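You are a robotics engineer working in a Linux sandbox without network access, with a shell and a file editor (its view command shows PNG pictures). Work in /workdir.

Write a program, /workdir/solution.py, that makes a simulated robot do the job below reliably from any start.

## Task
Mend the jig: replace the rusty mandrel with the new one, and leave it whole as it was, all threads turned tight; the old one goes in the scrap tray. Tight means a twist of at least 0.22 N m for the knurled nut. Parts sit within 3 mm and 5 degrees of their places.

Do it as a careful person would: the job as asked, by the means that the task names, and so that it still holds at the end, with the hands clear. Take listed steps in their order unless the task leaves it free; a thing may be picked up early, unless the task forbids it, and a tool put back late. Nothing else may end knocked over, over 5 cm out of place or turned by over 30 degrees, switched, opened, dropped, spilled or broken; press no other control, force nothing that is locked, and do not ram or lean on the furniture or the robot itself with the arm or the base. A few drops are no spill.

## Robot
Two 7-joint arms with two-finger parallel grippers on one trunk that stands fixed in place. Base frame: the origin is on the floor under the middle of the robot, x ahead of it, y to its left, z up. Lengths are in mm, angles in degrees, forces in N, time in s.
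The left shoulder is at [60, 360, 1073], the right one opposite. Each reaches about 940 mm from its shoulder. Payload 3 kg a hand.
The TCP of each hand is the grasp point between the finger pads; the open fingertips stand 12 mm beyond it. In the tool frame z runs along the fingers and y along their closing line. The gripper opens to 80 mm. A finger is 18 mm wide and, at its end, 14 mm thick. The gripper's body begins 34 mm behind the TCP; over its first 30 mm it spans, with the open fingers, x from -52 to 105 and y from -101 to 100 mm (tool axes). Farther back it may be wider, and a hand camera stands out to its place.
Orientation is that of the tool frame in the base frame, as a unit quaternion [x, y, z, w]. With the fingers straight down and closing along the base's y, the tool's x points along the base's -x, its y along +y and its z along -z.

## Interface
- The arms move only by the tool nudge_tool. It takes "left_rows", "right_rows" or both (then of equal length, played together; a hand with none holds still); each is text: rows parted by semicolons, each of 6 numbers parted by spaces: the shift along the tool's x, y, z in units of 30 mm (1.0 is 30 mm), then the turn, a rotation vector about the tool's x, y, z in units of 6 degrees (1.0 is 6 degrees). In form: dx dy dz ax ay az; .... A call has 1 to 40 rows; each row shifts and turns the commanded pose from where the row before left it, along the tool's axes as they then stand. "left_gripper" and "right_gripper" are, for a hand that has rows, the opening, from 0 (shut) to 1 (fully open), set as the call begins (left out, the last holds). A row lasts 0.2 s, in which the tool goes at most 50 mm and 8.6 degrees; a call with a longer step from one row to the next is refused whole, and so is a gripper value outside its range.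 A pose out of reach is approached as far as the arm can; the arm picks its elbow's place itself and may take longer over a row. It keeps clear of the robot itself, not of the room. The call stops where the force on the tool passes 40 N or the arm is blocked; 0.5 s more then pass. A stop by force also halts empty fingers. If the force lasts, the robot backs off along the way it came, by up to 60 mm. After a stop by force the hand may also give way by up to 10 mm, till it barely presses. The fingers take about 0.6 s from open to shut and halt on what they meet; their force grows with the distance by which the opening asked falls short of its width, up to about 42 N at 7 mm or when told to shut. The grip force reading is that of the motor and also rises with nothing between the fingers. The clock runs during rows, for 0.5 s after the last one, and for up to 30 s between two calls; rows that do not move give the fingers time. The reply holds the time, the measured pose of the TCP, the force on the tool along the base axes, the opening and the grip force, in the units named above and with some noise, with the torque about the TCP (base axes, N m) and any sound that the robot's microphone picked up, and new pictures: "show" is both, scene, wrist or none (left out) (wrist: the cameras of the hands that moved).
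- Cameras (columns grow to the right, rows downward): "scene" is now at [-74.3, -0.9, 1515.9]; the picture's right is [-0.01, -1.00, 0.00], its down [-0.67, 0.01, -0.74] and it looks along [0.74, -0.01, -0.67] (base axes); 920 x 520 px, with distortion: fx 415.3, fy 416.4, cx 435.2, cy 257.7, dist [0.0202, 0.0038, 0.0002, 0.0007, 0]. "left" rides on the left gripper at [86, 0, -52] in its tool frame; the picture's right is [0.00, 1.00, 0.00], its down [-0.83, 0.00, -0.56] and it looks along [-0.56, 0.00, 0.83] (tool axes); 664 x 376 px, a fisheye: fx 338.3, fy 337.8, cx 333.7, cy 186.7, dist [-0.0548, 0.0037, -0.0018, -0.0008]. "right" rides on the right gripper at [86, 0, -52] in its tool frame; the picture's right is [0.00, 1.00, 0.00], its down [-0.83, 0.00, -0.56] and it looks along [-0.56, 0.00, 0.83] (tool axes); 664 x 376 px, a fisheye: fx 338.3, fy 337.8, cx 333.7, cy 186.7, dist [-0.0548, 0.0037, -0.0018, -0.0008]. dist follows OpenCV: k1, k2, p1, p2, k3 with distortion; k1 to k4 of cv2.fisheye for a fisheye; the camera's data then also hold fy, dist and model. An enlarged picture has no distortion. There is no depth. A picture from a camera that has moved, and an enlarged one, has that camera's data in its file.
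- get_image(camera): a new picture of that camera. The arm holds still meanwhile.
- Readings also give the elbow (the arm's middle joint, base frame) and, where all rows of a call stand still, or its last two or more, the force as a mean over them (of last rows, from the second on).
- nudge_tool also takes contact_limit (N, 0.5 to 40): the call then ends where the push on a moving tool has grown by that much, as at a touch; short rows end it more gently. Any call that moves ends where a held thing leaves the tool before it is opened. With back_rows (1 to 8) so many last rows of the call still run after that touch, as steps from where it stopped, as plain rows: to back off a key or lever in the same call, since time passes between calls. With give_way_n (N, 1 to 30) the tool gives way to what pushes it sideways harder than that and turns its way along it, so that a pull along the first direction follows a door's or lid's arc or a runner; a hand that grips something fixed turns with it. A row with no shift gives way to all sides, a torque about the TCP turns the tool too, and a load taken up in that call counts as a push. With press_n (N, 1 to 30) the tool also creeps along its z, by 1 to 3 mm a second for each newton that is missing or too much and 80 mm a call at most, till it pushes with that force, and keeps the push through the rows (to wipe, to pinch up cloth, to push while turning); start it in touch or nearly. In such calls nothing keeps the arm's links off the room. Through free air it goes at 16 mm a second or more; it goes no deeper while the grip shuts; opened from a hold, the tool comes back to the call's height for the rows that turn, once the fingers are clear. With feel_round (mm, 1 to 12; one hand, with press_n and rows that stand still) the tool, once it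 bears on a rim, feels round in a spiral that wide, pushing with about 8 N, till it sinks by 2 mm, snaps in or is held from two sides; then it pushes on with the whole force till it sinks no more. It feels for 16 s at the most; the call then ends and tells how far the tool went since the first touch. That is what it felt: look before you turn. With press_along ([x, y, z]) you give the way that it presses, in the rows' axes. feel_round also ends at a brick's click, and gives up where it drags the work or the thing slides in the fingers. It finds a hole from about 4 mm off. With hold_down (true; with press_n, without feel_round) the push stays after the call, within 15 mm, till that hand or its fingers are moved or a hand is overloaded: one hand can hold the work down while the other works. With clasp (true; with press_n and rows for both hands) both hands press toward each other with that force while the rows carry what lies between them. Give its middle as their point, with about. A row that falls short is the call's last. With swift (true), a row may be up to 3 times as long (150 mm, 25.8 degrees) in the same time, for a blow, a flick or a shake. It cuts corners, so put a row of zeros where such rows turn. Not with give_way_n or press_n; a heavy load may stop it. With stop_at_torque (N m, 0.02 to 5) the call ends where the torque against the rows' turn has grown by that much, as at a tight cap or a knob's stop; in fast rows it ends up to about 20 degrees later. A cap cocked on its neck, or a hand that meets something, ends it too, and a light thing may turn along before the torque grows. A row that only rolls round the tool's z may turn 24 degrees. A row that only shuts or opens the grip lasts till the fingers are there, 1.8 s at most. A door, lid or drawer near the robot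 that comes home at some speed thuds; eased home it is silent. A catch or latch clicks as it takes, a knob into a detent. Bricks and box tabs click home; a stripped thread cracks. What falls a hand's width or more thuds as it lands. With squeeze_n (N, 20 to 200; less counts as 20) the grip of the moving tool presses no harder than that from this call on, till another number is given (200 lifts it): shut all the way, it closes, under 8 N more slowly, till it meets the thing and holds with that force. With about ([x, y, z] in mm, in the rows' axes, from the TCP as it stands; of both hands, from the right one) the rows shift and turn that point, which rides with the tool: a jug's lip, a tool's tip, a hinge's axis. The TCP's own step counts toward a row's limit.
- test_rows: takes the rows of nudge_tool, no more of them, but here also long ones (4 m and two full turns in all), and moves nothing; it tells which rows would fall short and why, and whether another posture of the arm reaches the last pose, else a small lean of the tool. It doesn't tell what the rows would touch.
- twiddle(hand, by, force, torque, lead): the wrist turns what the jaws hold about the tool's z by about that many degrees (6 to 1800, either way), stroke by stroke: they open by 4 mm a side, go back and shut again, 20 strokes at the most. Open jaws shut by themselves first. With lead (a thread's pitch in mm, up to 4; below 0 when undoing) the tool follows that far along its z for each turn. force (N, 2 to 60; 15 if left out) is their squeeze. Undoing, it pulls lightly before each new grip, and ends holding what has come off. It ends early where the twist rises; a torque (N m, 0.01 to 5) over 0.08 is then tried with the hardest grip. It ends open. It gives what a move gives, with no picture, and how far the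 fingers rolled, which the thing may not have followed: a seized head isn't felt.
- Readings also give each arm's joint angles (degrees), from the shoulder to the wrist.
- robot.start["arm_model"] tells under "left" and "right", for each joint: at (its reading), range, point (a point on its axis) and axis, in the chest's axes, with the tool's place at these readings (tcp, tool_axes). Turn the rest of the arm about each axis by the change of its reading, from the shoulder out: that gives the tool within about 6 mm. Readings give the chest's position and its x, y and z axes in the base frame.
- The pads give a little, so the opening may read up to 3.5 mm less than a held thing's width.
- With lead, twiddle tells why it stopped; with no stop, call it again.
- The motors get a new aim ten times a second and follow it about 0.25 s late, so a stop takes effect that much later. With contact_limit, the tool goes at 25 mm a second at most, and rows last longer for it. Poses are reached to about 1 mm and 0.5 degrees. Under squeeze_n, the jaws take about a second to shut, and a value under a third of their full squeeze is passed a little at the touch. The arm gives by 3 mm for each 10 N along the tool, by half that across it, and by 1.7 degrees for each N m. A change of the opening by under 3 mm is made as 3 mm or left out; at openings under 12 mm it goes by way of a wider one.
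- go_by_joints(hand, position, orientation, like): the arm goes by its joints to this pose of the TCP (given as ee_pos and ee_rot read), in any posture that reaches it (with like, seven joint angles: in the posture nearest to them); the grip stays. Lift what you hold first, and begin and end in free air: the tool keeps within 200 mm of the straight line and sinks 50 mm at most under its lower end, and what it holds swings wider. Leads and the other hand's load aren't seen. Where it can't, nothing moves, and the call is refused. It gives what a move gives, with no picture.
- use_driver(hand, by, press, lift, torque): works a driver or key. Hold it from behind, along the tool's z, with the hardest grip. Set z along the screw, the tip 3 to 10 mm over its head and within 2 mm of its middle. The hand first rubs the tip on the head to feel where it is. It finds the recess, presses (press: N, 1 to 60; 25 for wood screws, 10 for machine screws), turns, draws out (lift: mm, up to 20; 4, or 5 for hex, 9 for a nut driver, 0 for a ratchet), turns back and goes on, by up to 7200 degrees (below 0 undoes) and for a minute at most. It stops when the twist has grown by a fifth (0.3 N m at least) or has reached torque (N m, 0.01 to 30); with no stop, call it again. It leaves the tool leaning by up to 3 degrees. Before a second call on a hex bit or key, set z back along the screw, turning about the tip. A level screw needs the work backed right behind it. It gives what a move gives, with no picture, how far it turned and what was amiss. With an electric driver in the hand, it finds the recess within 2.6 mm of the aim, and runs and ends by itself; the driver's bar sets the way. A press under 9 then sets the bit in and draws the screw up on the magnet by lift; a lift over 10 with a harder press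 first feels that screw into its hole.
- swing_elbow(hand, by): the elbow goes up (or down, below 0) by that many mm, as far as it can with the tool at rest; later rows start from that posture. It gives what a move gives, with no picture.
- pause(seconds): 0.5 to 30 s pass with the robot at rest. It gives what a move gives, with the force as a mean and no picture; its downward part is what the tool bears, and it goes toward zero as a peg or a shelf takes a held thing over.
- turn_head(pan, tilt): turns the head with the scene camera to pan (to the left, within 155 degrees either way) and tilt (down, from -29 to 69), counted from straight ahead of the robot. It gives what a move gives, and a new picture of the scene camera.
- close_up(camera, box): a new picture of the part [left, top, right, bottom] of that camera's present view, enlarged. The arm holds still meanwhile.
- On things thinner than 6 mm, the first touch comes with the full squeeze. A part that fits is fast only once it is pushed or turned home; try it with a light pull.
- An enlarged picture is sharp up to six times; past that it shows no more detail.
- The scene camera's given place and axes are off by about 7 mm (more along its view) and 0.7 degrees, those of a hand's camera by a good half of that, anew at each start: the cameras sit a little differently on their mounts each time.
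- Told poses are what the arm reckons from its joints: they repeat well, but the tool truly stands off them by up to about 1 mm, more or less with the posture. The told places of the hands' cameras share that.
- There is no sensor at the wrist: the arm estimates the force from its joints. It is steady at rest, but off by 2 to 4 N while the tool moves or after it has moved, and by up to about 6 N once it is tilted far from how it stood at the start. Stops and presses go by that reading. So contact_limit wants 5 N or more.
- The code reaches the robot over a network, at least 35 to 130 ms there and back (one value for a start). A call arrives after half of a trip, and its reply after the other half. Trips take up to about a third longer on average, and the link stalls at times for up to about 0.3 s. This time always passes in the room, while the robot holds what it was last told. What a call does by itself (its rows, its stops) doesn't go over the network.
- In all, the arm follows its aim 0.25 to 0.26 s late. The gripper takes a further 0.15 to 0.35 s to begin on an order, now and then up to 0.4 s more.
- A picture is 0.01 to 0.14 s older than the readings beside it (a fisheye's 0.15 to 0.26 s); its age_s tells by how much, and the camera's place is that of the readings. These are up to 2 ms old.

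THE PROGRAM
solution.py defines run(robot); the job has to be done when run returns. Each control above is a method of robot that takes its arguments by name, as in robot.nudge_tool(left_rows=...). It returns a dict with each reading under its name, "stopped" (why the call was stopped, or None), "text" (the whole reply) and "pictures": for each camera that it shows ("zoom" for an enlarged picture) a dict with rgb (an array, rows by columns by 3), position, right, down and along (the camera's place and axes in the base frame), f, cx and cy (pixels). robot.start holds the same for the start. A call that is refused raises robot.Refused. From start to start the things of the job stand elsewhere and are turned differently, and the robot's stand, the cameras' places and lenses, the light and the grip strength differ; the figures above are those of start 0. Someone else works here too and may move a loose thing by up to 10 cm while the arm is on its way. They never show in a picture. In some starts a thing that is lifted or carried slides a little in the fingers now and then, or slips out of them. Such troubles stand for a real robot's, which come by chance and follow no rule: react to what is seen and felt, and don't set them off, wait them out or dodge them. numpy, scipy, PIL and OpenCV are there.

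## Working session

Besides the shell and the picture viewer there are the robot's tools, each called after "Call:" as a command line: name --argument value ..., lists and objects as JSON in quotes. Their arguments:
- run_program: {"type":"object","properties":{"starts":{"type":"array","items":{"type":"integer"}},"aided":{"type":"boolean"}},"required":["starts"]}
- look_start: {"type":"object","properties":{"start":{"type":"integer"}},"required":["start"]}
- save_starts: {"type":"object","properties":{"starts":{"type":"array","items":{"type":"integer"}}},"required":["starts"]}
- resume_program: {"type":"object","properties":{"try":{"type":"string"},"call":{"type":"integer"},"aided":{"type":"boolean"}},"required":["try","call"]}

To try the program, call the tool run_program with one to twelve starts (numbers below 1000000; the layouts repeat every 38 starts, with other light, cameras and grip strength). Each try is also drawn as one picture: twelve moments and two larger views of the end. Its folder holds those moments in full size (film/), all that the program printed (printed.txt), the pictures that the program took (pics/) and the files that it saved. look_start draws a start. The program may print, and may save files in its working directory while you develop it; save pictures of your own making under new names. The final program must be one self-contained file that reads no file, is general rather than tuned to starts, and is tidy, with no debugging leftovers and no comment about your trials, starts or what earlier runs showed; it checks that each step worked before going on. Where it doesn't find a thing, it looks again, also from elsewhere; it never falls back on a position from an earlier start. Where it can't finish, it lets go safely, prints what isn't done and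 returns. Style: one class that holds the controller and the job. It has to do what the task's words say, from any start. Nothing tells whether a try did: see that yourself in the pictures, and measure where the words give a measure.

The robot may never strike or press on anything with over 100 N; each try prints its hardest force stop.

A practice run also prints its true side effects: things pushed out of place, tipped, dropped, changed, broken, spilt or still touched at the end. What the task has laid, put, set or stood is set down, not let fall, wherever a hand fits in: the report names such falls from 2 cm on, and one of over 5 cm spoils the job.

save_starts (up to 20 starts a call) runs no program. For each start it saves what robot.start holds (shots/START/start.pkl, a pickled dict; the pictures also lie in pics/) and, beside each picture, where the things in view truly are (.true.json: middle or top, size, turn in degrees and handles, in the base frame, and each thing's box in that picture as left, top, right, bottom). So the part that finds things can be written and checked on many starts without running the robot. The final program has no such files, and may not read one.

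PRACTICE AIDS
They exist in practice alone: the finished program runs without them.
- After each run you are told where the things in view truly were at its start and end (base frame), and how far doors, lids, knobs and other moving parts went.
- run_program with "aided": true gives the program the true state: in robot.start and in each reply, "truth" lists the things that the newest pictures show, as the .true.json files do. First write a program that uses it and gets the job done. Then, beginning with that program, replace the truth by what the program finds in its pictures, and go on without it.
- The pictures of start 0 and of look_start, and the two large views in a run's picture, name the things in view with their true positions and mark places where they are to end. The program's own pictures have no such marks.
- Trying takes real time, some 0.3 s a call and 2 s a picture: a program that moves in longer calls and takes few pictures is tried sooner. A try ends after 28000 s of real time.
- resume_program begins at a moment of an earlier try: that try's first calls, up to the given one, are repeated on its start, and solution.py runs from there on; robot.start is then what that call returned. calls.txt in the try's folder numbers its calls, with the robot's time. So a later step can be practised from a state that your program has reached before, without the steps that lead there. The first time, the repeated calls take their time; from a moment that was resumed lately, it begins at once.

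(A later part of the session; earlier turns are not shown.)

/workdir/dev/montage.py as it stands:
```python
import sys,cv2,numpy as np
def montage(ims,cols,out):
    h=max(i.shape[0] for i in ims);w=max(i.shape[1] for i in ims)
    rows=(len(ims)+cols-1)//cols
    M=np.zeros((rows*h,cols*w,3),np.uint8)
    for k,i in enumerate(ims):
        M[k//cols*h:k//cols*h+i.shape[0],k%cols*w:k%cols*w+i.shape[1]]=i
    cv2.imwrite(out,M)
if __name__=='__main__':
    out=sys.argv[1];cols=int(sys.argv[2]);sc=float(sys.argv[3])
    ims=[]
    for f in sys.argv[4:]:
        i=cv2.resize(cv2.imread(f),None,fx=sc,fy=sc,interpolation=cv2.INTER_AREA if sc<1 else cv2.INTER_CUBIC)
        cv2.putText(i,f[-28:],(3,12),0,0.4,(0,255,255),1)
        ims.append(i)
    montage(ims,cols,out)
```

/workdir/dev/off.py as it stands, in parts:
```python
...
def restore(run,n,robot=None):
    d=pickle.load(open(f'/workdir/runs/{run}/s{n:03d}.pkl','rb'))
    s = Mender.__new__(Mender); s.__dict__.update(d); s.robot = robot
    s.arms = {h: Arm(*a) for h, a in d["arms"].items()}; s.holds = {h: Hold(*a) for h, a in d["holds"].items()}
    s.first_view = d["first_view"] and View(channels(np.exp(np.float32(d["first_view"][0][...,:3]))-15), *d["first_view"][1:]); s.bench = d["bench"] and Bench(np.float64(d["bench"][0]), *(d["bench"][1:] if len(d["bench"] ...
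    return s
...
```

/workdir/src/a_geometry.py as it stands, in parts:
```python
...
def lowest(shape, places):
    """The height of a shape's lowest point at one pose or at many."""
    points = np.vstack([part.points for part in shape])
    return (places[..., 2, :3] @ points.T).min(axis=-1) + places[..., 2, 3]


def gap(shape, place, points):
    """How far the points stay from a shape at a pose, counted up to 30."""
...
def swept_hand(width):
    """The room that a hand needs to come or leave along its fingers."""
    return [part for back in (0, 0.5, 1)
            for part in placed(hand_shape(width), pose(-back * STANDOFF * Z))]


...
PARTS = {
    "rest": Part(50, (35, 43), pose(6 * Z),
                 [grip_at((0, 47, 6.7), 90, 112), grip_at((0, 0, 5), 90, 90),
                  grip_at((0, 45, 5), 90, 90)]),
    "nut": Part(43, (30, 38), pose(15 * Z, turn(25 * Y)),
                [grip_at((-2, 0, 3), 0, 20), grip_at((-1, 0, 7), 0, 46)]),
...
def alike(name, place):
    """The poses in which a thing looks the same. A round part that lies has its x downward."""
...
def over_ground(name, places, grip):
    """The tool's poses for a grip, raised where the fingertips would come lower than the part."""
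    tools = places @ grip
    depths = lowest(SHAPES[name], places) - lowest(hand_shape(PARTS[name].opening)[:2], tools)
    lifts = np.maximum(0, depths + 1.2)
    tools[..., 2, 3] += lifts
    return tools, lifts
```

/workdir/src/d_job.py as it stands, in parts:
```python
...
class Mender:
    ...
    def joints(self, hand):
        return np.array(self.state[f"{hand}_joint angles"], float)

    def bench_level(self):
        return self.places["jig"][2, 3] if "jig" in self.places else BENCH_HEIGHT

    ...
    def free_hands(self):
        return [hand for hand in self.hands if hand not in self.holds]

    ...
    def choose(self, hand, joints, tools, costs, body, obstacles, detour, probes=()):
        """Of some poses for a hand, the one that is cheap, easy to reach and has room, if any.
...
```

```bash
cd /workdir; ls runs | tail -15; cat dev/lg.sh; cat dev/patch.py; cat dev/tr.py; cat dev/build.sh
```

```text
034_start44
034_start45
034_start46
034_start47
034_start48
034_start49
034_start50
034_start51
034_start53
035_start55
035_start56
035_start57
035_start59
035_start63
035_start64
#!/bin/bash
# lg.sh run from to [pattern]
awk -v a=$2 -v b=$3 '$1+0>=a && $1+0<=b' runs/$1/log.txt | grep -E "${4:-.}" | grep -v "swing\|===== recover\|FAIL \[\] " | sed 's/ sd \[[^]]*\]//; s/ q \[[^]]*\]//; s/ real [0-9]*//; s/; the commanded.*//; s/the force on the tool changed by as much as was asked/TOUCH/; s/\[ */[/g; s/  */ /g; s/, array(.*//; s/0\.0, //g' | cut -c1-${W:-200}


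# ---- development only
import pickle as _pk, time as _time, traceback as _tb, glob as _glob, os as _os
np.set_printoptions(precision=1, suppress=True, linewidth=200)
DROPS = []; _ARM = {}; _CNT = Counter(); _PLAN = {}; _KEEP = []
_TR = []; _MAXTR = 8; _T = {}; _LOG = []; _N = [0]; _t0 = _time.time(); _M = []; _VIEWS = []
_TN = {v: k for k, v in NAMES.items()}
def _log(*a):
    _LOG.append(f"{_N[0]:3d} {_M[0].state['time_s']:6.1f} " + " ".join(str(x) for x in a))
def _flush():
    open("log.txt", "w").write("\n".join(_LOG) + "\n")
class _Robot:
    def __init__(s, r): s._r = r; s.start = r.start; s.Refused = r.Refused
    def __getattr__(s, k):
        def f(**kw):
            if k == "nudge_tool" and DROPS and "contact_limit" not in kw and "press_n" not in kw:
                h = "left" if "left_rows" in kw else "right"; hold = _M[0].holds.get(h)
                if hold:
                    if id(hold.first) not in _ARM:
                        _CNT[hold.name] += 1; _KEEP.append(hold.first)
                        _ARM[id(hold.first)] = _PLAN.get((hold.name, _CNT[hold.name]), 1e9)
                    rows = kw[h + "_rows"].split(";"); left = _ARM[id(hold.first)]
                    _ARM[id(hold.first)] -= len(rows)
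                    if 0 < left <= len(rows):
                        _ARM[id(hold.first)] = 1e9; w = _M[0].width(h)
                        f(**{h + "_rows": ";".join(rows[:left])}); _log("INJECT", hold.name, left)
                        f(**{h + "_rows": "0 0 0 0 0 0", h + "_gripper": (w + 10) / 80})
                        r = dict(f(**{h + "_rows": "0 0 0 0 0 0"})); r["stopped"] = "injected"; r[h + "_grip_width"] = 0.0
                        return r
            try: r = getattr(s._r, k)(**kw)
            except s._r.Refused as e:
                _log("REFUSED", k, e); raise
            _N[0] += 1
            for t in r.get("truth") or []:
                if t.get("name") in _TN and "centre" in t: _T[_TN[t["name"]]] = (t, _N[0])
            extra = [l[:160] for l in r["text"].split("\n") if "out of reach" in l or not l.startswith(("left", "right", "time_s", "chest", "head", "taken", "stops so", "every row")) and "times;" not in l and l]
            h = "left" if "left_rows" in kw or kw.get("hand") == "left" else "right" if "right_rows" in kw or kw.get("hand") == "right" else None
            if k in ("nudge_tool", "go_by_joints", "swing_elbow"):
                o = {a: (round(b, 2) if isinstance(b, float) else b) for a, b in kw.items() if not a.endswith("rows") and a not in ("position", "orientation", "like", "hand", "press_along")}
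                _log("  ", k[:5], h[0], kw.get(h + "_rows", "").count(";") + 1, o or "", "->", np.array(r[h + "_ee_pos"]), "w", r[h + "_grip_width"], "F", np.array(r[h + "_contact_force"]), "q", np.round(r[h + "_joint angles"]).astype(int), *extra)
            elif extra: _log("  ", k, *extra)
            return r
        return f
def _err(name, place):
    if name not in _T or _T[name][1] < _N[0]: return ""
    t = _T[name][0]; mid = {"holder": 15, "tray": 15}.get(name, 0)
    return f"err {place[:3, 3] + mid * Z - np.array(t['centre'])} true yaw {t['yaw']} tilt {t['tilt']}"
_match = match
def match(view, shape, guess, errors, blockers=()):
    m = _match(view, shape, guess, errors, blockers)
    if not _VIEWS or _VIEWS[-1][0].image is not view.image: _VIEWS.append([view, [], _N[0], dict(truth={k: v[0] for k, v in _T.items() if v[1] == _N[0]}, tools={h: _M[0].tool(h) for h in SIDES}, holds={h: tuple(v) for h, v in _M[0].holds.items()})])
    _VIEWS[-1][1].append((shape, guess, errors, list(blockers), m, view.eye))
    return m
def _save_views(keep=1):
    while len(_VIEWS) > keep:
        view, items, n, info = _VIEWS.pop(0)
        n = f"{n:03d}" + ("b" if _os.path.exists(f"v{n:03d}.jpg") else "")
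        raw = np.clip(np.exp(view.image[..., :3]) - 14.5, 0, 255).astype(np.uint8); im = raw[:, :, ::-1].copy()
        for k, (shape, guess, errors, blockers, m, eye) in enumerate(items):
            v = view._replace(eye=eye)
            for u in project(v, outline(v, placed(shape, m.place), blockers, 120)[0])[0]:
                cv2.circle(im, tuple(int(round(x * 16)) for x in u), 14, (255, 0, 255) if m.quality > .55 else (0, 255, 255), -1, cv2.LINE_AA, 4)
        cv2.putText(im, f"{n} " + " ".join(f"{i[4].quality:.2f}" for i in items[:12]), (4, 22), 0, 0.7, (0, 255, 255), 2)
        cv2.imwrite(f"v{n}.jpg", im)
        _pk.dump((cv2.imencode(".png", raw)[1], view.focal, view.centre, [([tuple(p) for p in s], g, e, [tuple(p) for p in b], tuple(m), eye) for s, g, e, b, m, eye in items], info), open(f"v{n}.pkl", "wb"))
def _wrap(name, after=None, before=None):
    f = getattr(Mender, name)
    def g(self, *a, **k):
        t = _time.time(); c = before(self, *a) if before else None
        r = f(self, *a, **k)
        if after: after(self, r, _time.time() - t, c, *a)
        return r
    setattr(Mender, name, g)
def _dir(R):
    z = R[:3, 2]; x = R[:3, 0]
    return f"z{np.round(z * 100).astype(int)} x{np.round(x * 100).astype(int)}"
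def _after_locate(s, r, t, c, view, name, guesses, least, *a):
    qs = [round(float(i[4].quality), 2) for i in _VIEWS[-1][1][-len(guesses):]] if len(guesses) else []
    p = s.places.get(name)
    _log("locate", name, "OK" if r else "FAIL", qs, *([p[:3, 3], "tilt %.1f yaw %.1f" % (np.degrees(np.arccos(min(1, p[2, 2]))), np.degrees(np.arctan2(p[1, 0], p[0, 0]))), "moved", apart(c, p) if c is not None else "", "sd", np.sqrt(np.diag(s.doubts[name])), _err(name, p)] if r else [_T[name][0]["centre"] if name in _T else ""]))
    _save_views()
_wrap("locate", _after_locate, lambda s, v, n, *a: s.places.get(n))
_wrap("locate_held", lambda s, r, t, c, view, h: (_log("held", s.holds[h].name, [round(float(i[4].quality), 2) for i in _VIEWS[-1][1] if i[0] is SHAPES[s.holds[h].name]], "moved", apart(c, s.places[s.holds[h].name]), _err(s.holds[h].name, s.places[s.holds[h].name])), _save_views()), lambda s, v, h: s.places[s.holds[h].name])
_wrap("calibrate", lambda s, r, t, c, cam, *a: _log("calibrate", cam, round(_VIEWS[-1][1][-1][4].quality, 2), s.fixes[cam][:3, 3], turn_vector(s.fixes[cam][:3, :3])))
_wrap("plan_pick", lambda s, r, t, c, name, *a: _log("plan_pick", name, r and (round(r.score), r.hand, [i for i, g in enumerate(PARTS[name].grips) if g is r.grip], _dir(r.place @ r.grip), r.joints.round().astype(int)), "%.1fs" % t))
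_wrap("plan_held", lambda s, r, t, c, name, goals: _log("plan_held", name, r and (round(r.score), round(goals[r.index][0]), r.tool[:3, 3], _dir(r.tool), r.joints.round().astype(int)), "%.1fs" % t))
_wrap("face_nut", lambda s, r, t, c: _log("face_nut", r))
def _limit(s, *a):
    _TR2.append(1)
    if len(_TR2) > 3: _TR.extend([0] * 9); raise RuntimeError("too many tightenings")
_TR2 = []
_wrap("resists", None, _limit)
_wrap("resists", lambda s, r, t, c, *a: _log("resists", r))
_wrap("gauge_nut", lambda s, r, t, c, *a: _log("gauge", round(r, 1)))
def _state(s):
    d = {k: v for k, v in s.__dict__.items() if k != "robot"}
    d["state"] = {k: v for k, v in s.state.items() if k not in ("pictures", "truth")}
    d["arms"] = {h: tuple(a) for h, a in s.arms.items()}; d["holds"] = {h: tuple(a) for h, a in s.holds.items()}
    d["first_view"] = s.first_view and (np.float16(s.first_view[0]), *s.first_view[1:]); d["bench"] = s.bench and (np.float32(s.bench[0]), *s.bench[1:])
    d["lenses"] = {k: {**v, "rgb": np.zeros(v["rgb"].shape[:2] + (0,))} for k, v in s.lenses.items()}
    return d
def _restore(d, robot=None):
    s = Mender.__new__(Mender); s.__dict__.update(d); s.robot = robot
    s.arms = {h: Arm(*a) for h, a in d["arms"].items()}; s.holds = {h: Hold(*a) for h, a in d["holds"].items()}
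    s.first_view = d["first_view"] and View(np.float32(d["first_view"][0]), *d["first_view"][1:]); s.bench = d["bench"] and Bench(np.float64(d["bench"][0]), *(d["bench"][1:] if len(d["bench"])==4 else (d["bench"][1],cv2.dilate(d["bench"][1],np.ones((61,61))),d["bench"][2])))
    return s
_attempt = Mender.attempt
def _att(s, action):
    name = getattr(action, "__name__", "?")
    if name == "<lambda>": name = str([c for c in action.__code__.co_consts if isinstance(c, str)]) + str(action.__code__.co_names)
    _log("=====", name, "real %d" % (_time.time() - _t0))
    if name != "recover": _pk.dump(_state(s), open(f"s{_N[0]:03d}.pkl", "wb"))
    def act():
        try: action()
        except (Trouble, s.robot.Refused) as e:
            _log("TROUBLE", e); _TR.append(e)
            if len(_TR) >= _MAXTR: raise RuntimeError("too many troubles")
            raise
    try: return _attempt(s, act)
    finally: _flush()
Mender.attempt = _att
def run(robot):
    try:
        if robot.start["time_s"] > 0:
            m = _restore(_pk.load(open(f"/workdir/runs/{RESUME[0]}/s{RESUME[1]:03d}.pkl", "rb")), _Robot(robot)); _N[0] = RESUME[1]
        else: m = Mender(_Robot(robot))
        _rng = np.random.default_rng(int(abs(robot.start["left_ee_pos"][0] * 10 + robot.start["right_ee_pos"][1] * 1000)))
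        for name, k, p, lo, hi in DROPS:
            if _rng.random() < p: _PLAN[name, k] = int(_rng.integers(lo, hi))
        _M.append(m); _log("PLAN", _PLAN); m.mend(); _log("END real %d" % (_time.time() - _t0))
    except Exception:
        print(_tb.format_exc()[-500:] if len(_TR) < _MAXTR else "dev stop"); _log(_tb.format_exc())
    finally:
        _save_views(0); _flush()
import pickle,sys,glob,numpy as np
run=sys.argv[1];last={}
for f in sorted(glob.glob(f'/workdir/runs/{run}/v*.pkl')):
    info=pickle.load(open(f,'rb'))[4]
    for k,t in info['truth'].items():
        if k in sys.argv[2:] and (k not in last or np.linalg.norm(np.subtract(t['centre'],last[k][0]))>3):
            print(f[-8:-4],k,t['centre'],t['yaw'],t['tilt'],'prev seen',last.get(k,(0,0))[1])
        last[k]=(t['centre'],f[-8:-4])
#!/bin/bash
# build.sh            : final file;  build.sh dev [run call] : with logging
cd /workdir; cat src/a_geometry.py src/b_vision.py src/c_arm.py src/d_job.py > solution.py
if [ "$1" = dev ]; then cat dev/patch.py >> solution.py; [ -n "$2" ] && echo "RESUME = ('$2', $3)" >> solution.py; fi
python -c "import ast;ast.parse(open('/workdir/solution.py').read())" && wc -l solution.py
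```

```bash
cd /workdir; dev/lg.sh 035_start55 105 125; python dev/tr.py 035_start55 holder new
```

```text
105 224.7 nudge r 19 -> [728.8 -178.4 850.3] w 19.0 F [1.9 -0.2 -1.8]
107 231.8 locate holder OK [1.0] [838.2 -293.7 720.1] tilt 0.0 yaw -7.6 moved [2.8 0.1] err [0.2 -2.7 0.1] true yaw -98.0 tilt 0
107 231.8 locate new OK [0.85] [808.5 -289.7 798.1] tilt 0.0 yaw -55.2 moved [0. 0.3] err [-0.5 -2.7 0.1] true yaw -98.0 tilt 0
107 231.8 plan_pick new (90, 'right', [0], 'z[57 -82 -9] x[5 -7 100]'
108 231.8 nudge r 1 {'right_gripper': 0.38} -> [728.8 -178.4 850.2] w 30.0 F [1.9 -0.1 -1.7]
110 235.1 nudge r 7 -> [778.9 -252.1 809.4] w 30.0 F [2.5 0.2 -0.2]
112 238.4 locate holder OK [1.0] [838. -292.8 720.4] tilt 0.1 yaw -7.6 moved [1. 0.1] err [-0. -1.8 0.4] true yaw -98.0 tilt 0
112 238.4 locate new OK [0.84] [808.4 -288.7 798.4] tilt 0.0 yaw -55.0 moved [0. 0.1] err [-0.6 -1.7 0.4] true yaw -98.0 tilt 0
113 238.4 nudge r 1 -> [779.1 -250.9 810.3] w 30.0 F [1.9 -0.8 -1.1]
114 240.9 nudge r 15 {'contact_limit': 8} -> [804.4 -287.9 806.4] w 30.0 F [1.5 0.6 -1.6]
115 244.6 nudge r 1 {'right_gripper': 0.0} -> [804.6 -287.6 806.4] w 8.0 F [2.5 1. -1.7]
115 245.8 plan_held new (44, 0
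117 245.8 nudge r 14 -> [788.7 -123.3 881.8] w 5.2 F [0. -1.1 -2. ]
117 245.8 INJECT new 14
118 245.8 nudge r 1 {'right_gripper': 0.23} -> [788.8 -123.3 881.9] w 18.2 F [0.1 -1. -1.3]
119 245.8 nudge r 1 -> [788.7 -123.3 881.8] w 18.2 F [0. -1. -1.3]
119 251.7 TROUBLE the new mandrel slipped out of the fingers
120 254.3 ===== find_lost
122 255.4 locate new FAIL [0.0] [792.0, -125.0, 786.0]
122 255.4 locate new OK [0.77, 0.4, 0.38, 0.54, 0.89, 0.77, 0.81, 0.0] [791.7 -125.9 784.7] tilt 1.0 yaw 3.5 moved [88.8 26.8] err [-0.3 -0.9 -1.3] true yaw -57.0 tilt 0
124 255.4 nudge r 26 -> [696.4 -156.2 961. ] w 18.2 F [-1.3 -0.3 -0.4]
v006 new [809.0, -287.0, 798.0] -98.0 0 prev seen 0
v006 holder [838.0, -291.0, 735.0] -98.0 0 prev seen 0
v122 new [792.0, -125.0, 786.0] -57.0 0 prev seen v112
v122 holder [826.0, -244.0, 735.0] -122.0 0 prev seen v112
v151 new [784.0, -31.0, 866.0] -96.0 1 prev seen v143
v155 new [786.0, -29.0, 834.0] -96.0 1 prev seen v151
v159 new [787.0, -29.0, 810.0] -96.0 2 prev seen v155
```

```bash
cd /workdir; for r in runs/03[3-5]_*; do echo -n "$r: "; awk '/plan_pick new/{f=1} f&&/nudge/{print}' $r/log.txt | grep -A2 "gripper': 0.0" | head -3 | sed 's/.*-> \(\[[^]]*\]\) w \([0-9.]*\).*/\2/' | tr '\n' ' '; echo -n " | old: ";  awk '/plan_pick old/{f=1} f&&/nudge/{print}' $r/log.txt | grep -A2 "gripper': 0.0" | head -3 | sed 's/.*-> \(\[[^]]*\]\) w \([0-9.]*\).*/\2/' | tr '\n' ' '; echo; done; ls runs/035_start55 | grep -v "^[sv][0-9]"; ls runs/035_start55/film
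```

```text
runs/033_start47:  | old: 
runs/034_start39: 8.2 8.2 8.2  | old: 8.2 8.2 8.2 
runs/034_start42: 7.9 7.9 7.9  | old: 7.9 7.9 7.9 
runs/034_start43: 8.4 8.2 8.2  | old: 8.0 8.0 8.0 
runs/034_start44: 8.4 8.2 8.2  | old: 8.2 8.2 8.2 
runs/034_start45: 8.4 8.4 8.4  | old: 8.4 0.0 11.1 
runs/034_start46: 8.3 8.3 8.3  | old: 8.3 8.3 8.3 
runs/034_start47: 8.5 8.5 8.5  | old: 7.9 7.9 7.9 
runs/034_start48: 8.6 8.6 8.6  | old: 8.2 8.2 8.2 
runs/034_start49: 8.2 8.2 8.2  | old: 8.2 8.2 8.2 
runs/034_start50: 8.1 8.1 8.1  | old: 7.8 7.8 7.8 
runs/034_start51: 7.8 7.8 7.8  | old: 8.2 8.2 8.2 
runs/034_start53: 8.3 8.3 8.3  | old: 8.2 8.2 8.2 
runs/035_start55: 8.0 5.2 18.2  | old: 8.0 8.0 8.0 
runs/035_start56:  | old: 
runs/035_start57: 8.4 8.4 8.4  | old: 8.4 6.7 6.7 
runs/035_start59: 7.8 7.8 7.8  | old: 8.2 8.2 8.2 
runs/035_start63: 8.3 8.3 18.2  | old: 7.9 7.9 7.9 
runs/035_start64:  | old: 
calls.txt
film
film.png
log.txt
pics
printed.txt
solution.py
00_0s.png
01_20s.png
02_63s.png
03_99s.png
04_129s.png
05_163s.png
06_212s.png
07_265s.png
08_328s.png
09_459s.png
10_575s.png
11_667s.png
```

```bash
cd /workdir; cat runs/035_start57/printed.txt; grep -n "INJECT\|PLAN" runs/035_start57/log.txt; dev/lg.sh 035_start57 0 400 "TROUBLE|=====|plan_|held|INJECT" | cut -c1-170
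```

```text
239 s: the knurled nut slipped out of the fingers
355 s: the new mandrel caught on the way to its seat
367 s: the new mandrel caught on the way to its seat
419 s: no hand can take the knurled nut
439 s: no hand can take the knurled nut
460 s: no hand can take the knurled nut
482 s: no hand can take the knurled nut
526 s: the knurled nut is not where it was expected
The jig is mended, and the rusty mandrel lies in the scrap tray.
1:  0    0.0 PLAN {('nut', 1): 21}
119:119  231.9 INJECT nut 21
 0 0.0 ===== survey
 13 21.1 ===== find_lost
 13 21.1 ===== map_bench
 13 21.1 ===== ['rest']('lay',)
 13 21.1 plan_pick rest (68, 'right', [0], 'z[0 37 -93] x[0 -93 -37]'
 22 49.5 plan_pick rest (77, 'right', [0], 'z[0 37 -93] x[0 -93 -37]'
 30 62.8 plan_held rest (38, 11
 34 71.1 held rest [0.76, 0.7] moved [0.4 0.4] err [0.8 -0.9 -0. ] true yaw -90.0 tilt 0
 34 71.1 plan_held rest (46, 3
 41 83.7 ===== take_nut_off
117 231.9 plan_held nut (23, 22
119 231.9 INJECT nut 21
121 239.4 TROUBLE the knurled nut slipped out of the fingers
124 245.0 ===== find_lost
130 262.2 ===== ['old']('lay',)
130 262.2 plan_pick old (70, 'left', [0], 'z[99 -9 -9] x[9 -2 100]'
134 280.1 plan_pick old (71, 'left', [0], 'z[99 -9 -9] x[9 -1 100]'
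142 293.6 plan_held old (22, 7
146 300.6 held old [0.51, 0.58] moved [10.7 0.5] err [7.3 4.5 0.8] true yaw -75.0 tilt 93
146 300.6 plan_held old (25, 7
153 314.2 ===== fit_mandrel
153 314.2 plan_pick new (80, 'right', [1], 'z[79 55 -28] x[23 16 96]'
159 330.5 plan_pick new (90, 'right', [1], 'z[79 55 -28] x[23 16 96]'
167 342.9 plan_held new (48, 0
171 348.3 held new [0.88] moved [3.3 1. ] err [0.4 0.6 3.4] true yaw -109.0 tilt 1
176 354.9 TROUBLE the new mandrel caught on the way to its seat
177 357.5 ===== fit_mandrel
177 357.5 plan_held new (48, 0
181 360.8 held new [0.84, 0.92] moved [15.6 0.4] err [-2.8 -4.7 20.5] true yaw -116.0 tilt 2
186 367.2 TROUBLE the new mandrel caught on the way to its seat
187 369.8 ===== fit_mandrel
187 369.8 plan_held new (54, 0
191 372.8 held new [0.92] moved [7.5 0.9] err [-1.6 -2.3 13.1] true yaw -121.0 tilt 5
195 376.9 held new [0.94] moved [1.6 0.7] err [-1.2 -0.7 11.8] true yaw -122.0 tilt 4
203 386.9 held new [0.96] moved [1.1 0.1] err [-1.5 -1.6 10.3] true yaw -123.0 tilt 4
211 397.2 held new [0.97] moved [1.6 0.8] err [-0.6 -0.7 9.9] true yaw -123.0 tilt 4
219 408.5 held new [0.95] moved [1.1 0.6] err [-0.5 -0.4 8.3] true yaw -124.0 tilt 2
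223 414.4 held new [0.94] moved [0.8 1.3] err [-0.7 -0.7 8.5] true yaw -124.0 tilt 3
227 418.9 ===== put_nut_on
227 418.9 plan_pick nut None 0.8s
227 418.9 plan_pick nut None 0.8s
227 418.9 TROUBLE no hand can take the knurled nut
228 423.1 ===== find_lost
236 438.9 ===== put_nut_on
236 438.9 plan_pick nut None 0.7s
236 438.9 plan_pick nut None 0.7s
236 438.9 TROUBLE no hand can take the knurled nut
237 449.0 ===== find_lost
243 460.1 ===== put_nut_on
243 460.1 plan_pick nut None 0.3s
243 460.1 plan_pick nut None 0.3s
243 460.1 TROUBLE no hand can take the knurled nut
244 470.6 ===== find_lost
250 481.8 ===== put_nut_on
250 481.8 plan_pick nut None 0.3s
250 481.8 plan_pick nut None 0.3s
250 481.8 TROUBLE no hand can take the knurled nut
251 492.0 ===== find_lost
257 503.4 ===== put_nut_on
257 503.4 plan_pick nut (49, 'left', [1], 'z[65 19 -74] x[72 18 67]'
261 518.6 plan_pick nut (80, 'left', [1], 'z[27 63 -73] x[33 65 69]'
266 526.0 TROUBLE the knurled nut is not where it was expected
268 530.9 ===== find_lost
274 542.7 ===== put_nut_on
274 542.7 plan_pick nut (73, 'left', [1], 'z[57 35 -74] x[65 35 67]'
278 555.7 plan_pick nut (93, 'left', [1], 'z[59 36 -72] x[64 34 69]'
286 568.4 plan_held nut (36, 18
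290 574.9 held nut [1.0] moved [2.9 1.2] err [-1.3 2.8 0.4] true yaw 97.0 tilt 2
294 582.6 held nut [0.98] moved [0.4 0.6] err [-1.4 2.1 0.4] true yaw 97.0 tilt 1
300 591.8 ===== tighten_nut
353 705.0 ===== put_rest_back
353 705.0 plan_pick rest (78, 'right', [0], 'z[0 37 -93] x[0 -93 -37]'
363 721.1 plan_pick rest (88, 'right', [0], 'z[0 37 -93] x[0 -93 -37]'
371 732.4 plan_held rest (49, 0
375 738.7 held rest [0.79, 0.79] moved [1.9 2.4] err [0.3 -0.2 -0.4] true yaw -90.0 tilt 2
379 748.1 held rest [0.67, 0.62] moved [0.4 0.6] err [0.9 -0.3 -0.1] true yaw -90.0 tilt 0
381 752.7 nudge r 2 {'press_n': 10, 'feel_round': 4} -> [785.3 -78.3 791.5] w 39.6 F [-0.3 0.4 1.2] the right tool went since the first touch: [0.5, 0.6, -0.2] stopped in
385 762.4 ===== check
390 770.4 ===== []('park', 'SIDES')
```

```bash
cd /workdir; dev/lg.sh 035_start57 164 227 | cut -c1-170; python dev/tr.py 035_start57 nut
```

```text
164 336.4 locate holder OK [1.0] [847.1 -221.3 720.9] tilt 0.1 yaw -33.7 moved [0.4 0.1] err [0.1 1.7 0.9] true yaw -124.0 tilt 0
164 336.4 locate new OK [0.96] [822.2 -204.5 799. ] tilt 0.0 yaw 35.7 moved [0. 0.7] err [0.2 1.5 1. ] true yaw -124.0 tilt 0
165 336.4 nudge r 1 -> [783.7 -232.5 819.6] w 29.5 F [-0.9 -0.3 -1.3]
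166 338.0 nudge r 15 {'contact_limit': 8} -> [818.8 -206.7 807.1] w 29.5 F [-1.5 -1.8 0.4]
167 341.6 nudge r 1 {'right_gripper': 0.0} -> [818.8 -206.8 807.2] w 8.4 F [-1.1 -1.9 0.7]
167 342.9 plan_held new (48, 0
169 342.9 nudge r 17 -> [782.1 -30.8 874.9] w 8.4 F [-0.3 -0.5 0.4]
171 348.3 locate jig OK [0.85] [785.4 -27.9 719.7] tilt 0.8 yaw 0.5 moved [2.6 0.5] 
171 348.3 held new [0.88] moved [3.3 1. ] err [0.4 0.6 3.4] true yaw -109.0 tilt 1
172 348.3 nudge r 1 -> [783. -31.9 874.8] w 8.4 F [0.4 -0.3 0.1]
173 349.9 nudge r 7 {'contact_limit': 7} -> [784.4 -32.1 851.2] w 5.5 F [0.4 -0.7 0.4] stopped in row 7 (right hand): TOUCH
174 352.0 nudge r 1 -> [784.5 -31.8 853.1] w 5.5 F [0.3 -0.6 -1.4]
175 352.8 nudge r 3 {'contact_limit': 10} -> [784.4 -31.6 850.8] w 5.5 F [-0.9 -1.7 0.4] stopped in row 3 (right hand): TOUCH
176 354.1 nudge r 1 -> [784.1 -32. 852. ] w 5.5 F [-0.9 -1.9 -0.8]
176 354.9 TROUBLE the new mandrel caught on the way to its seat
177 357.5 ===== fit_mandrel
177 357.5 plan_held new (48, 0
179 357.5 nudge r 6 -> [784.7 -32.1 873. ] w 5.5 F [-0.5 0.2 -0.3]
181 360.8 locate jig OK [0.88] [785.3 -28.2 720.6] tilt 0.7 yaw 0.4 moved [0.9 0.3] 
181 360.8 held new [0.84, 0.92] moved [15.6 0.4] err [-2.8 -4.7 20.5] true yaw -116.0 tilt 2
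182 360.8 nudge r 1 -> [787.1 -27.8 873.2] w 5.5 F [0.1 -0.2 -0.9]
183 362.9 nudge r 4 {'contact_limit': 7} -> [787. -27.5 868.7] w 5.5 F [-0.6 -0.4 1.2] stopped in row 3 (right hand): TOUCH
184 364.3 nudge r 1 -> [786.9 -26.8 869.8] w 5.5 F [0. -0.4 0. ]
185 365.1 nudge r 3 {'contact_limit': 10} -> [787.3 -26.7 868.4] w 5.5 F [0.6 -0.1 -0.8] stopped in row 3 (right hand): TOUCH
186 366.4 nudge r 1 -> [786.3 -26.9 869.4] w 5.5 F [0.2 -0.7 -1.6]
186 367.2 TROUBLE the new mandrel caught on the way to its seat
187 369.8 ===== fit_mandrel
187 369.8 plan_held new (54, 0
189 369.8 nudge r 5 -> [787. -27.2 888.9] w 5.5 F [0.5 -1.6 -1.3]
191 372.8 locate jig OK [0.91] [785. -28.5 721.7] tilt 0.8 yaw 0.3 moved [1.2 0.3] 
191 372.8 held new [0.92] moved [7.5 0.9] err [-1.6 -2.3 13.1] true yaw -121.0 tilt 5
192 372.8 nudge r 1 -> [786. -28.1 888.6] w 5.5 F [0.5 -1.7 -0.5]
193 374.2 nudge r 5 {'contact_limit': 7} -> [786.1 -28. 864.3] w 5.5 F [0.5 0. 0.2]
195 376.9 locate jig OK [0.89] [785.2 -28.4 721.7] tilt 0.7 yaw 0.3 moved [0.2 0.1] 
195 376.9 held new [0.94] moved [1.6 0.7] err [-1.2 -0.7 11.8] true yaw -122.0 tilt 4
196 376.9 nudge r 1 -> [785.4 -29.1 862.5] w 5.5 F [0.2 -0.2 0.2]
197 378.3 nudge r 16 {'contact_limit': 6} -> [785.1 -29.4 851.1] w 5.5 F [0.3 -0.7 1. ] stopped in row 11 (right hand): TOUCH
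198 381.3 nudge r 1 -> [785. -29.5 852.8] w 5.5 F [0. -0.8 -0.3]
199 382.1 nudge r 10 {'contact_limit': 9} -> [785.2 -29.8 851.1] w 5.5 F [0.1 -1.5 0.8] stopped in row 6 (right hand): TOUCH
200 384.0 nudge r 1 -> [785. -29.1 852.1] w 5.5 F [0.5 -2.1 -2.4]
201 384.8 nudge r 2 -> [785.7 -28.1 865.6] w 5.5 F [-0.6 -0.5 -0.2]
203 386.9 locate jig OK [0.9] [785.3 -28.6 721.5] tilt 0.6 yaw 0.3 moved [0.3 0.2] 
203 386.9 held new [0.96] moved [1.1 0.1] err [-1.5 -1.6 10.3] true yaw -123.0 tilt 4
204 386.9 nudge r 1 -> [786.4 -28.5 862.8] w 5.5 F [-1.5 -0.1 0.4]
205 388.3 nudge r 16 {'contact_limit': 6} -> [786.8 -29.1 853.4] w 5.5 F [-1. -0.5 0.7] stopped in row 11 (right hand): TOUCH
206 391.1 nudge r 1 -> [786.3 -29.2 854.2] w 5.5 F [-1.1 -0.7 -2.2]
207 391.9 nudge r 11 {'contact_limit': 9} -> [787.1 -28.6 853.6] w 5.5 F [-0.4 -1. 0. ] stopped in row 6 (right hand): TOUCH
208 393.7 nudge r 1 -> [786.7 -28.7 853.8] w 5.5 F [-1. -0.5 -4.7]
209 394.5 nudge r 1 -> [785.6 -29.2 865.3] w 5.5 F [0.2 -0.6 -1.8]
211 397.2 locate jig OK [0.85] [785.5 -28.5 721.7] tilt 0.6 yaw 0.3 moved [0.3 0. ] 
211 397.2 held new [0.97] moved [1.6 0.8] err [-0.6 -0.7 9.9] true yaw -123.0 tilt 4
212 397.2 nudge r 1 -> [782.1 -30.3 864.2] w 5.5 F [0.4 -1.9 -0.6]
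213 399.6 nudge r 16 {'contact_limit': 6} -> [782.7 -30.3 851.1] w 5.5 F [0.4 -0.3 1. ] stopped in row 13 (right hand): TOUCH
214 402.8 nudge r 1 -> [782.1 -30.6 852.7] w 5.5 F [0.9 0.1 -0.5]
215 403.6 nudge r 9 {'contact_limit': 9} -> [783. -30.3 851.1] w 5.5 F [0.4 -0.9 0.4] stopped in row 7 (right hand): TOUCH
216 405.6 nudge r 1 -> [782.3 -30.3 852.9] w 5.5 F [0.3 -0.8 -0.4]
217 406.4 nudge r 2 -> [783.9 -30.7 867.2] w 5.5 F [-0.4 0.3 -1.2]
219 408.5 locate jig OK [0.84] [785.6 -28.5 721.3] tilt 0.5 yaw 0.4 moved [0.4 0.2] 
219 408.5 held new [0.95] moved [1.1 0.6] err [-0.5 -0.4 8.3] true yaw -124.0 tilt 2
220 408.5 nudge r 1 -> [784.1 -29.6 865.3] w 5.5 F [-0.5 -0.8 -1. ]
221 410.1 nudge r 16 {'contact_limit': 6} -> [784.2 -29.5 851. ] w 5.5 F [0.9 -0.4 0.4] stopped in row 13 (right hand): TOUCH
223 414.4 locate jig OK [0.85] [785.3 -28.6 721.2] tilt 0.5 yaw 0.3 moved [0.3 0.2] 
223 414.4 held new [0.94] moved [0.8 1.3] err [-0.7 -0.7 8.5] true yaw -124.0 tilt 3
224 414.4 nudge r 1 {'right_gripper': 0.21} -> [784.2 -29.5 851.1] w 16.6 F [0.1 -0.2 0.7]
225 416.0 nudge r 6 -> [753.8 -60.2 864. ] w 16.6 F [0.7 -0.3 0.2]
227 418.9 locate jig OK [0.88] [785.6 -28.5 721.3] tilt 0.2 yaw 0.1 moved [0.3 0.4] 
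227 418.9 locate new OK [0.86] [785.7 -28.7 811.6] tilt 0.3 yaw 45.1 moved [0.3 0.3] err [0.7 1.3 1.6] true yaw -124.0 tilt 0
227 418.9 ===== put_nut_on
227 418.9 plan_pick nut None 0.8s
227 418.9 plan_pick nut None 0.8s
227 418.9 TROUBLE no hand can take the knurled nut
v006 nut [785.0, -30.0, 764.0] -90.0 0 prev seen 0
v113 nut [785.0, -30.0, 770.0] 114.0 0 prev seen v092
v126 nut [786.0, 139.0, 728.0] 119.0 0 prev seen v113
v266 nut [850.0, 144.0, 728.0] 117.0 0 prev seen v261
v290 nut [786.0, -30.0, 918.0] 97.0 2 prev seen v283
v294 nut [783.0, -30.0, 813.0] 97.0 1 prev seen v290
v300 nut [785.0, -30.0, 770.0] 97.0 0 prev seen v294
v323 nut [785.0, -30.0, 764.0] 91.0 0 prev seen v309
```

```bash
cd /workdir; dev/lg.sh 035_start57 227 280 "locate|plan" | cut -c1-190; ls runs/035_start57/v2[2-7]*.jpg; python dev/montage.py /tmp/m.jpg 2 0.5 runs/035_start57/v236.jpg runs/035_start57/v257.jpg runs/035_start57/v261.jpg runs/035_start57/v266.jpg
```

```text
227 418.9 locate jig OK [0.88] [785.6 -28.5 721.3] tilt 0.2 yaw 0.1 moved [0.3 0.4] 
227 418.9 locate new OK [0.86] [785.7 -28.7 811.6] tilt 0.3 yaw 45.1 moved [0.3 0.3] err [0.7 1.3 1.6] true yaw -124.0 tilt 0
227 418.9 plan_pick nut None 0.8s
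227 418.9 plan_pick nut None 0.8s
230 424.2 locate nut FAIL [0.0] [786.0, 139.0, 728.0]
230 424.2 locate nut OK [0.99, 0.91, 0.91, 0.5, 0.5, 0.56, 1.0, 0.95, 0.95, 0.92, 0.92, 0.98] [786.5 144. 727.2] tilt 2.6 yaw 0.1 moved [7.3 6.3] err [0.5 5. -0.8] true yaw 119.0 tilt 0
236 438.9 locate nut FAIL [0.0] [786.0, 139.0, 728.0]
236 438.9 locate nut OK [1.0, 0.72, 0.72, 0.6, 0.6, 0.55, 1.0, 0.96, 0.96, 0.85, 0.85, 0.88] [787.3 137.9 725.1] tilt 2.0 yaw 4.1 moved [6.5 5.3] err [1.3 -1.1 -2.9] true yaw 119.0 tilt 0
236 438.9 plan_pick nut None 0.7s
236 438.9 plan_pick nut None 0.7s
239 450.1 locate nut FAIL [0.0] [786.0, 139.0, 728.0]
239 450.1 locate nut OK [1.0, 0.72, 0.72, 0.61, 0.61, 0.54, 1.0, 0.94, 0.94, 0.87, 0.87, 0.81] [787.2 138.1 725.2] tilt 2.0 yaw 3.6 moved [0.2 0.4] err [1.2 -0.9 -2.8] true yaw 119.0 tilt 0
243 460.1 locate nut FAIL [0.0] [786.0, 139.0, 728.0]
243 460.1 locate nut OK [1.0, 0.7, 0.7, 0.61, 0.61, 0.54, 1.0, 0.94, 0.94, 0.85, 0.85, 0.87] [787.4 138.1 724.9] tilt 1.9 yaw 5.0 moved [0.3 1.3] err [1.4 -0.9 -3.1] true yaw 119.0 tilt 0
243 460.1 plan_pick nut None 0.3s
243 460.1 plan_pick nut None 0.3s
246 471.7 locate nut FAIL [0.0] [786.0, 139.0, 728.0]
246 471.7 locate nut OK [1.0, 0.72, 0.72, 0.54, 0.54, 0.54, 1.0, 0.93, 0.93, 0.82, 0.82, 0.81] [787.3 138.1 725.1] tilt 1.8 yaw 4.6 moved [0.2 0.4] err [1.3 -0.9 -2.9] true yaw 119.0 tilt 0
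250 481.8 locate nut FAIL [0.0] [786.0, 139.0, 728.0]
250 481.8 locate nut OK [1.0, 0.71, 0.71, 0.57, 0.57, 0.55, 1.0, 0.96, 0.96, 0.83, 0.83, 0.8] [787.2 138.1 725.1] tilt 1.9 yaw 4.5 moved [0.1 0.1] err [1.2 -0.9 -2.9] true yaw 119.0 tilt 0
250 481.8 plan_pick nut None 0.3s
250 481.8 plan_pick nut None 0.3s
253 493.2 locate nut FAIL [0.0] [786.0, 139.0, 728.0]
253 493.2 locate nut OK [1.0, 0.7, 0.7, 0.58, 0.58, 0.54, 1.0, 0.95, 0.95, 0.81, 0.81, 0.86] [787.3 138.1 725. ] tilt 1.8 yaw 4.2 moved [0.2 0.3] err [1.3 -0.9 -3. ] true yaw 119.0 tilt 0
257 503.4 locate nut FAIL [0.0] [786.0, 139.0, 728.0]
257 503.4 locate nut OK [1.0, 0.72, 0.72, 0.59, 0.59, 0.52, 1.0, 0.92, 0.92, 0.79, 0.79, 0.81] [787.3 138.1 725. ] tilt 1.9 yaw -3.0 moved [0. 7.2] err [1.3 -0.9 -3. ] true yaw 119.0 tilt 0
257 503.4 plan_pick nut (49, 'left', [1], 'z[65 19 -74] x[72 18 67]'
261 518.6 locate nut OK [0.98] [783. 142.2 727. ] tilt 2.2 yaw 14.9 moved [6.3 0.3] err [-3. 3.2 -1. ] true yaw 119.0 tilt 0
261 518.6 plan_pick nut (80, 'left', [1], 'z[27 63 -73] x[33 65 69]'
266 526.0 locate nut FAIL [0.0] [85144.0, 728.0]
270 532.0 locate nut OK [0.58, 0.58, 0.98, 0.71, 0.71, 0.63, 0.96, 0.96, 0.98, 0.85, 0.85, 0.97] [849.4 146.2 723.4] tilt 0.4 yaw 2.6 moved [66.6 62.5] err [-0.6 2.2 -4.6] true yaw 117.0 til
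274 542.7 locate nut OK [1.0, 0.85, 0.85, 0.81, 0.81, 0.53, 1.0, 0.94, 0.94, 0.89, 0.89, 0.88] [851.9 142.8 725. ] tilt 2.4 yaw -2.7 moved [4.6 5.9] err [1.9 -1.2 -3. ] true yaw 117.0 tilt 0
274 542.7 plan_pick nut (73, 'left', [1], 'z[57 35 -74] x[65 35 67]'
278 555.7 locate nut OK [0.98] [847.1 147.3 725.6] tilt 1.8 yaw 29.5 moved [6.6 1.4] err [-2.9 3.3 -2.4] true yaw 117.0 tilt 0
278 555.7 plan_pick nut (93, 'left', [1], 'z[59 36 -72] x[64 34 69]'
runs/035_start57/v223.jpg
runs/035_start57/v227.jpg
runs/035_start57/v230.jpg
runs/035_start57/v236.jpg
runs/035_start57/v239.jpg
runs/035_start57/v243.jpg
runs/035_start57/v246.jpg
runs/035_start57/v250.jpg
runs/035_start57/v253.jpg
runs/035_start57/v257.jpg
runs/035_start57/v261.jpg
runs/035_start57/v266.jpg
runs/035_start57/v270.jpg
runs/035_start57/v274.jpg
runs/035_start57/v278.jpg
```

View /tmp/m.jpg

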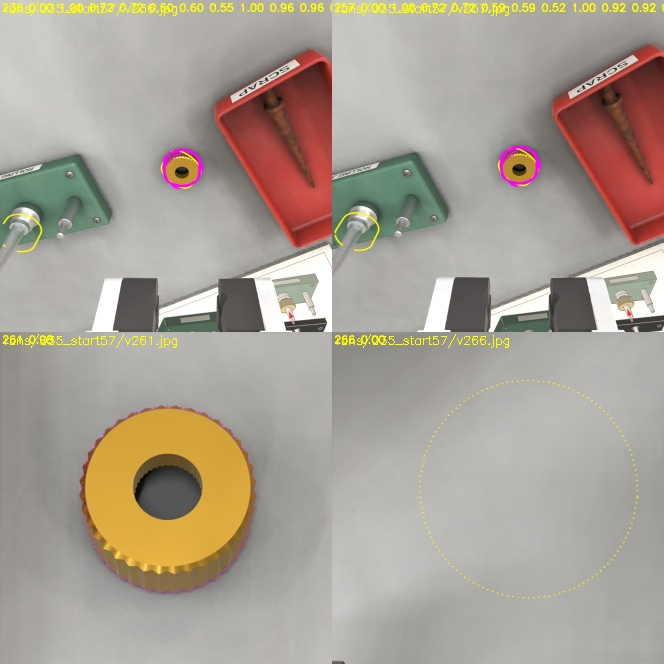

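```bash
cd /workdir; cat dev/off.py; cat > /tmp/t.py <<'E'
exec(open('/workdir/dev/off.py').read())
m=restore('035_start57',236)
print(m.places['nut'], m.holds, m.free_hands(), m.bench_level())
name='nut'
frames, obstacles = np.array(alike(name, m.places[name])), m.obstacles()
for hand in m.hands:
  for grip in PARTS[name].grips:
    tools,lifts=over_ground(name,frames,grip)
    body=swept_hand(PARTS[name].opening)
    print(hand, lifts.min().round(1), lowest(body,tools).max().round(1), lowest(body[:2],tools).max().round(1), lowest(body[2:],tools).max().round(1), max(gap(body,t,obstacles) for t in tools))
    pick=m.choose(hand,m.joints(hand),tools,3*lifts,body,obstacles,3)
    print(pick and pick.score)
E
python /tmp/t.py
```

```text
"""Offline access to saved states."""
import sys,pickle,time
exec(''.join(open(f'/workdir/src/{n}.py').read() for n in('a_geometry','b_vision','c_arm','d_job')))
np.set_printoptions(precision=1,suppress=True,linewidth=200)
def restore(run,n,robot=None):
    d=pickle.load(open(f'/workdir/runs/{run}/s{n:03d}.pkl','rb'))
    s = Mender.__new__(Mender); s.__dict__.update(d); s.robot = robot
    s.arms = {h: Arm(*a) for h, a in d["arms"].items()}; s.holds = {h: Hold(*a) for h, a in d["holds"].items()}
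    s.first_view = d["first_view"] and View(channels(np.exp(np.float32(d["first_view"][0][...,:3]))-15), *d["first_view"][1:]); s.bench = d["bench"] and Bench(np.float64(d["bench"][0]), *(d["bench"][1:] if len(d["bench"])==4 else (d["bench"][1],cv2.dilate(d["bench"][1],np.ones((61,61))),d["bench"][2])))
    return s
def _pc(p):
    h=tuple(p[2]);return Piece(p[0],p[1],h if len(h)==4 else RUST if h==(0.35,-0.35,-0.7) else h+(0,))
def loadview(run,n):
    png,f,c,items,*info=pickle.load(open(f'/workdir/runs/{run}/v{n}.pkl' if isinstance(n,str) else f'/workdir/runs/{run}/v{n:03d}.pkl','rb'))
    raw=cv2.imdecode(png,1);im=channels(raw)
    out=[]
    for s,g,e,b,m,eye in items: out.append((View(im,eye,f,c),[_pc(p) for p in s],g,e,[_pc(p) for p in b],m))
    loadview.info=info[0] if info else None
    return raw,out
def draw(raw,view,shape,place,blockers=(),col=(255,0,255),im=None):
    im=raw[:,:,::-1].copy() if im is None else im
    for u in project(view,outline(view,placed(shape,place),blockers,200)[0])[0]:
        cv2.circle(im,tuple(int(round(x*16)) for x in u),14,col,-1,cv2.LINE_AA,4)
    return im
[[  1.   -0.1   0.  787.3]
 [  0.1   1.   -0.  137.9]
 [ -0.    0.    1.  725.1]
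 [  0.    0.    0.    1. ]] {} ['left', 'right'] 721.3416547990981
left 1.0 695.2 717.7 695.2 -17.41823074698624
None
left 0.0 719.4 719.4 724.9 -2.4620929048426756
None
right 1.0 695.2 717.7 695.2 -17.41823074698624
None
right 0.0 719.4 719.4 724.9 -2.4620929048426756
None
```

```bash
cd /workdir; for r in 56 64; do cat runs/035_start$r/printed.txt; grep "INJECT\|PLAN" runs/035_start$r/log.txt; done; dev/lg.sh 035_start56 28 75 | cut -c1-170
```

```text
61 s: the paper rest slipped out of the fingers
347 s: can't find the paper rest
703 s: the knurled nut slipped out of the fingers
839 s: can't find the knurled nut
950 s: can't find the knurled nut
1060 s: can't find the knurled nut
1184 s: can't find the knurled nut
1315 s: can't find the knurled nut
Not done, and what depends on it: find all the things.
  0    0.0 PLAN {('rest', 1): 14, ('nut', 1): 18, ('new', 1): 6}
 27   54.5 INJECT rest 14
129  695.7 INJECT nut 18
65 s: the paper rest slipped out of the fingers
110 s: no hand can take the paper rest
176 s: no hand can take the paper rest
243 s: no hand can take the paper rest
309 s: no hand can take the paper rest
376 s: no hand can take the paper rest
Not done, and what depends on it: lay the paper rest aside.
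  0    0.0 PLAN {('rest', 1): 16, ('nut', 1): 16, ('new', 1): 15}
 31   58.9 INJECT rest 16
 28 54.5 nudge l 1 {'left_gripper': 0.62} -> [727.8 36.6 911. ] w 49.5 F [1. 0.5 1.2]
 29 54.5 nudge l 1 -> [727.5 36.3 911.1] w 49.5 F [1. 0.4 1.3] heard: thud, thud
 29 60.6 TROUBLE the paper rest slipped out of the fingers
 30 63.3 ===== find_lost
 32 64.4 locate rest FAIL [0.0] [865.0, -281.0, 6.0]
 32 64.4 locate rest FAIL [0.5, 0.46, 0.55, 0.56, 0.0] [865.0, -281.0, 6.0]
 34 64.4 nudge l 18 -> [619.4 380.6 1018.5] w 49.5 F [1.2 -1.5 0.1]
 36 99.9 locate rest FAIL [0.0] [865.0, -281.0, 6.0]
 36 99.9 locate rest FAIL [0.41, 0.41, 0.38, 0.47, 0.43, 0.5, 0.49, 0.4, 0.37, 0.42, 0.7] [865.0, -281.0, 6.0]
 37 99.9 locate rest FAIL [0.0] [865.0, -281.0, 6.0]
 37 99.9 locate rest FAIL [0.42, 0.38, 0.36, 0.37, 0.41, 0.38, 0.56, 0.38, 0.36, 0.43, 0.53, 0.38] [865.0, -281.0, 6.0]
 38 99.9 locate rest FAIL [0.0] [865.0, -281.0, 6.0]
 38 99.9 locate rest FAIL [0.42, 0.51, 0.42, 0.35] [865.0, -281.0, 6.0]
 39 99.9 locate rest FAIL [0.0] [865.0, -281.0, 6.0]
 39 99.9 locate rest FAIL [0.49, 0.37, 0.37, 0.39, 0.38, 0.39, 0.58, 0.38, 0.38, 0.39, 0.39, 0.38] [865.0, -281.0, 6.0]
 41 99.9 nudge r 14 -> [637.2 -57.3 961. ] w 79.9 F [-1. 0.1 -0.6]
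 42 220.2 nudge r 1 {'right_gripper': 0.57} -> [637.2 -57.5 961.1] w 45.9 F [-0.9 0. -0.6]
 44 222.6 calibrate right 0.77 [4.2 -3.1 4.1] [0. 0.2 0.4]
 46 224.5 locate rest FAIL [0.0] [865.0, -281.0, 6.0]
 46 224.5 locate rest OK [0.46, 0.39, 0.44, 0.41, 0.38, 0.46, 0.45, 0.9, 0.47, 0.87, 0.38, 0.0] [761.2 106.4 737.5] tilt 44.8 yaw 75.8 moved [204.9 89.7] err [-103.8 387.
 48 224.5 nudge r 14 -> [620.7 -380.2 1020.4] w 45.9 F [-1.5 0. 0.4]
 50 250.0 nudge l 12 -> [667.1 140.7 959.8] w 49.5 F [0.2 0.3 0.8]
 52 254.3 locate rest FAIL [0.0] [865.0, -281.0, 6.0]
 52 254.3 locate rest FAIL [0.42, 0.5, 0.47, 0.42, 0.4, 0.43, 0.42, 0.5, 0.47, 0.42, 0.53, 0.44] [865.0, -281.0, 6.0]
 54 254.3 nudge l 7 -> [646.1 47.4 960.3] w 49.5 F [0.4 -0.5 0.6]
 56 287.6 locate rest FAIL [0.0] [865.0, -281.0, 6.0]
 56 287.6 locate rest FAIL [0.39, 0.45, 0.38, 0.37, 0.44, 0.4, 0.38, 0.58, 0.55, 0.42, 0.43, 0.54] [865.0, -281.0, 6.0]
 58 287.6 nudge l 14 -> [619.7 381.2 1018. ] w 49.5 F [0.5 -0.4 -0.1]
 60 314.8 nudge r 8 -> [636.2 -291.7 961.1] w 45.9 F [-1.5 1.3 1.2]
 62 318.3 locate rest FAIL [0.0] [865.0, -281.0, 6.0]
 62 318.3 locate rest FAIL [0.4, 0.4, 0.61, 0.61, 0.0] [865.0, -281.0, 6.0]
 64 318.3 nudge r 8 -> [619.6 -380. 1020.2] w 45.9 F [-1.3 0.3 0.8]
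 66 343.3 nudge l 8 -> [635.9 292.5 959.1] w 49.5 F [-0.2 -0.5 -0.6]
 68 346.8 locate rest FAIL [0.35, 0.36, 0.37, 0.0] [865.0, -281.0, 6.0]
 68 346.8 locate rest FAIL [0.47, 0.37, 0.47, 0.41, 0.51, 0.49, 0.46] [865.0, -281.0, 6.0]
 68 346.8 TROUBLE can't find the paper rest
 69 373.3 ===== find_lost
 71 374.4 locate rest FAIL [0.0] [865.0, -281.0, 6.0]
 71 374.4 locate rest FAIL [0.38, 0.39, 0.39, 0.49, 0.49, 0.53, 0.38, 0.5, 0.0] [865.0, -281.0, 6.0]
 73 374.4 nudge l 8 -> [620. 380.7 1018.3] w 49.5 F [1. -0.4 -0.4]
 75 408.0 locate rest FAIL [0.0] [865.0, -281.0, 6.0]
 75 408.0 locate rest FAIL [0.41, 0.5, 0.39, 0.38, 0.37, 0.55, 0.57, 0.44, 0.38, 0.36] [865.0, -281.0, 6.0]
```

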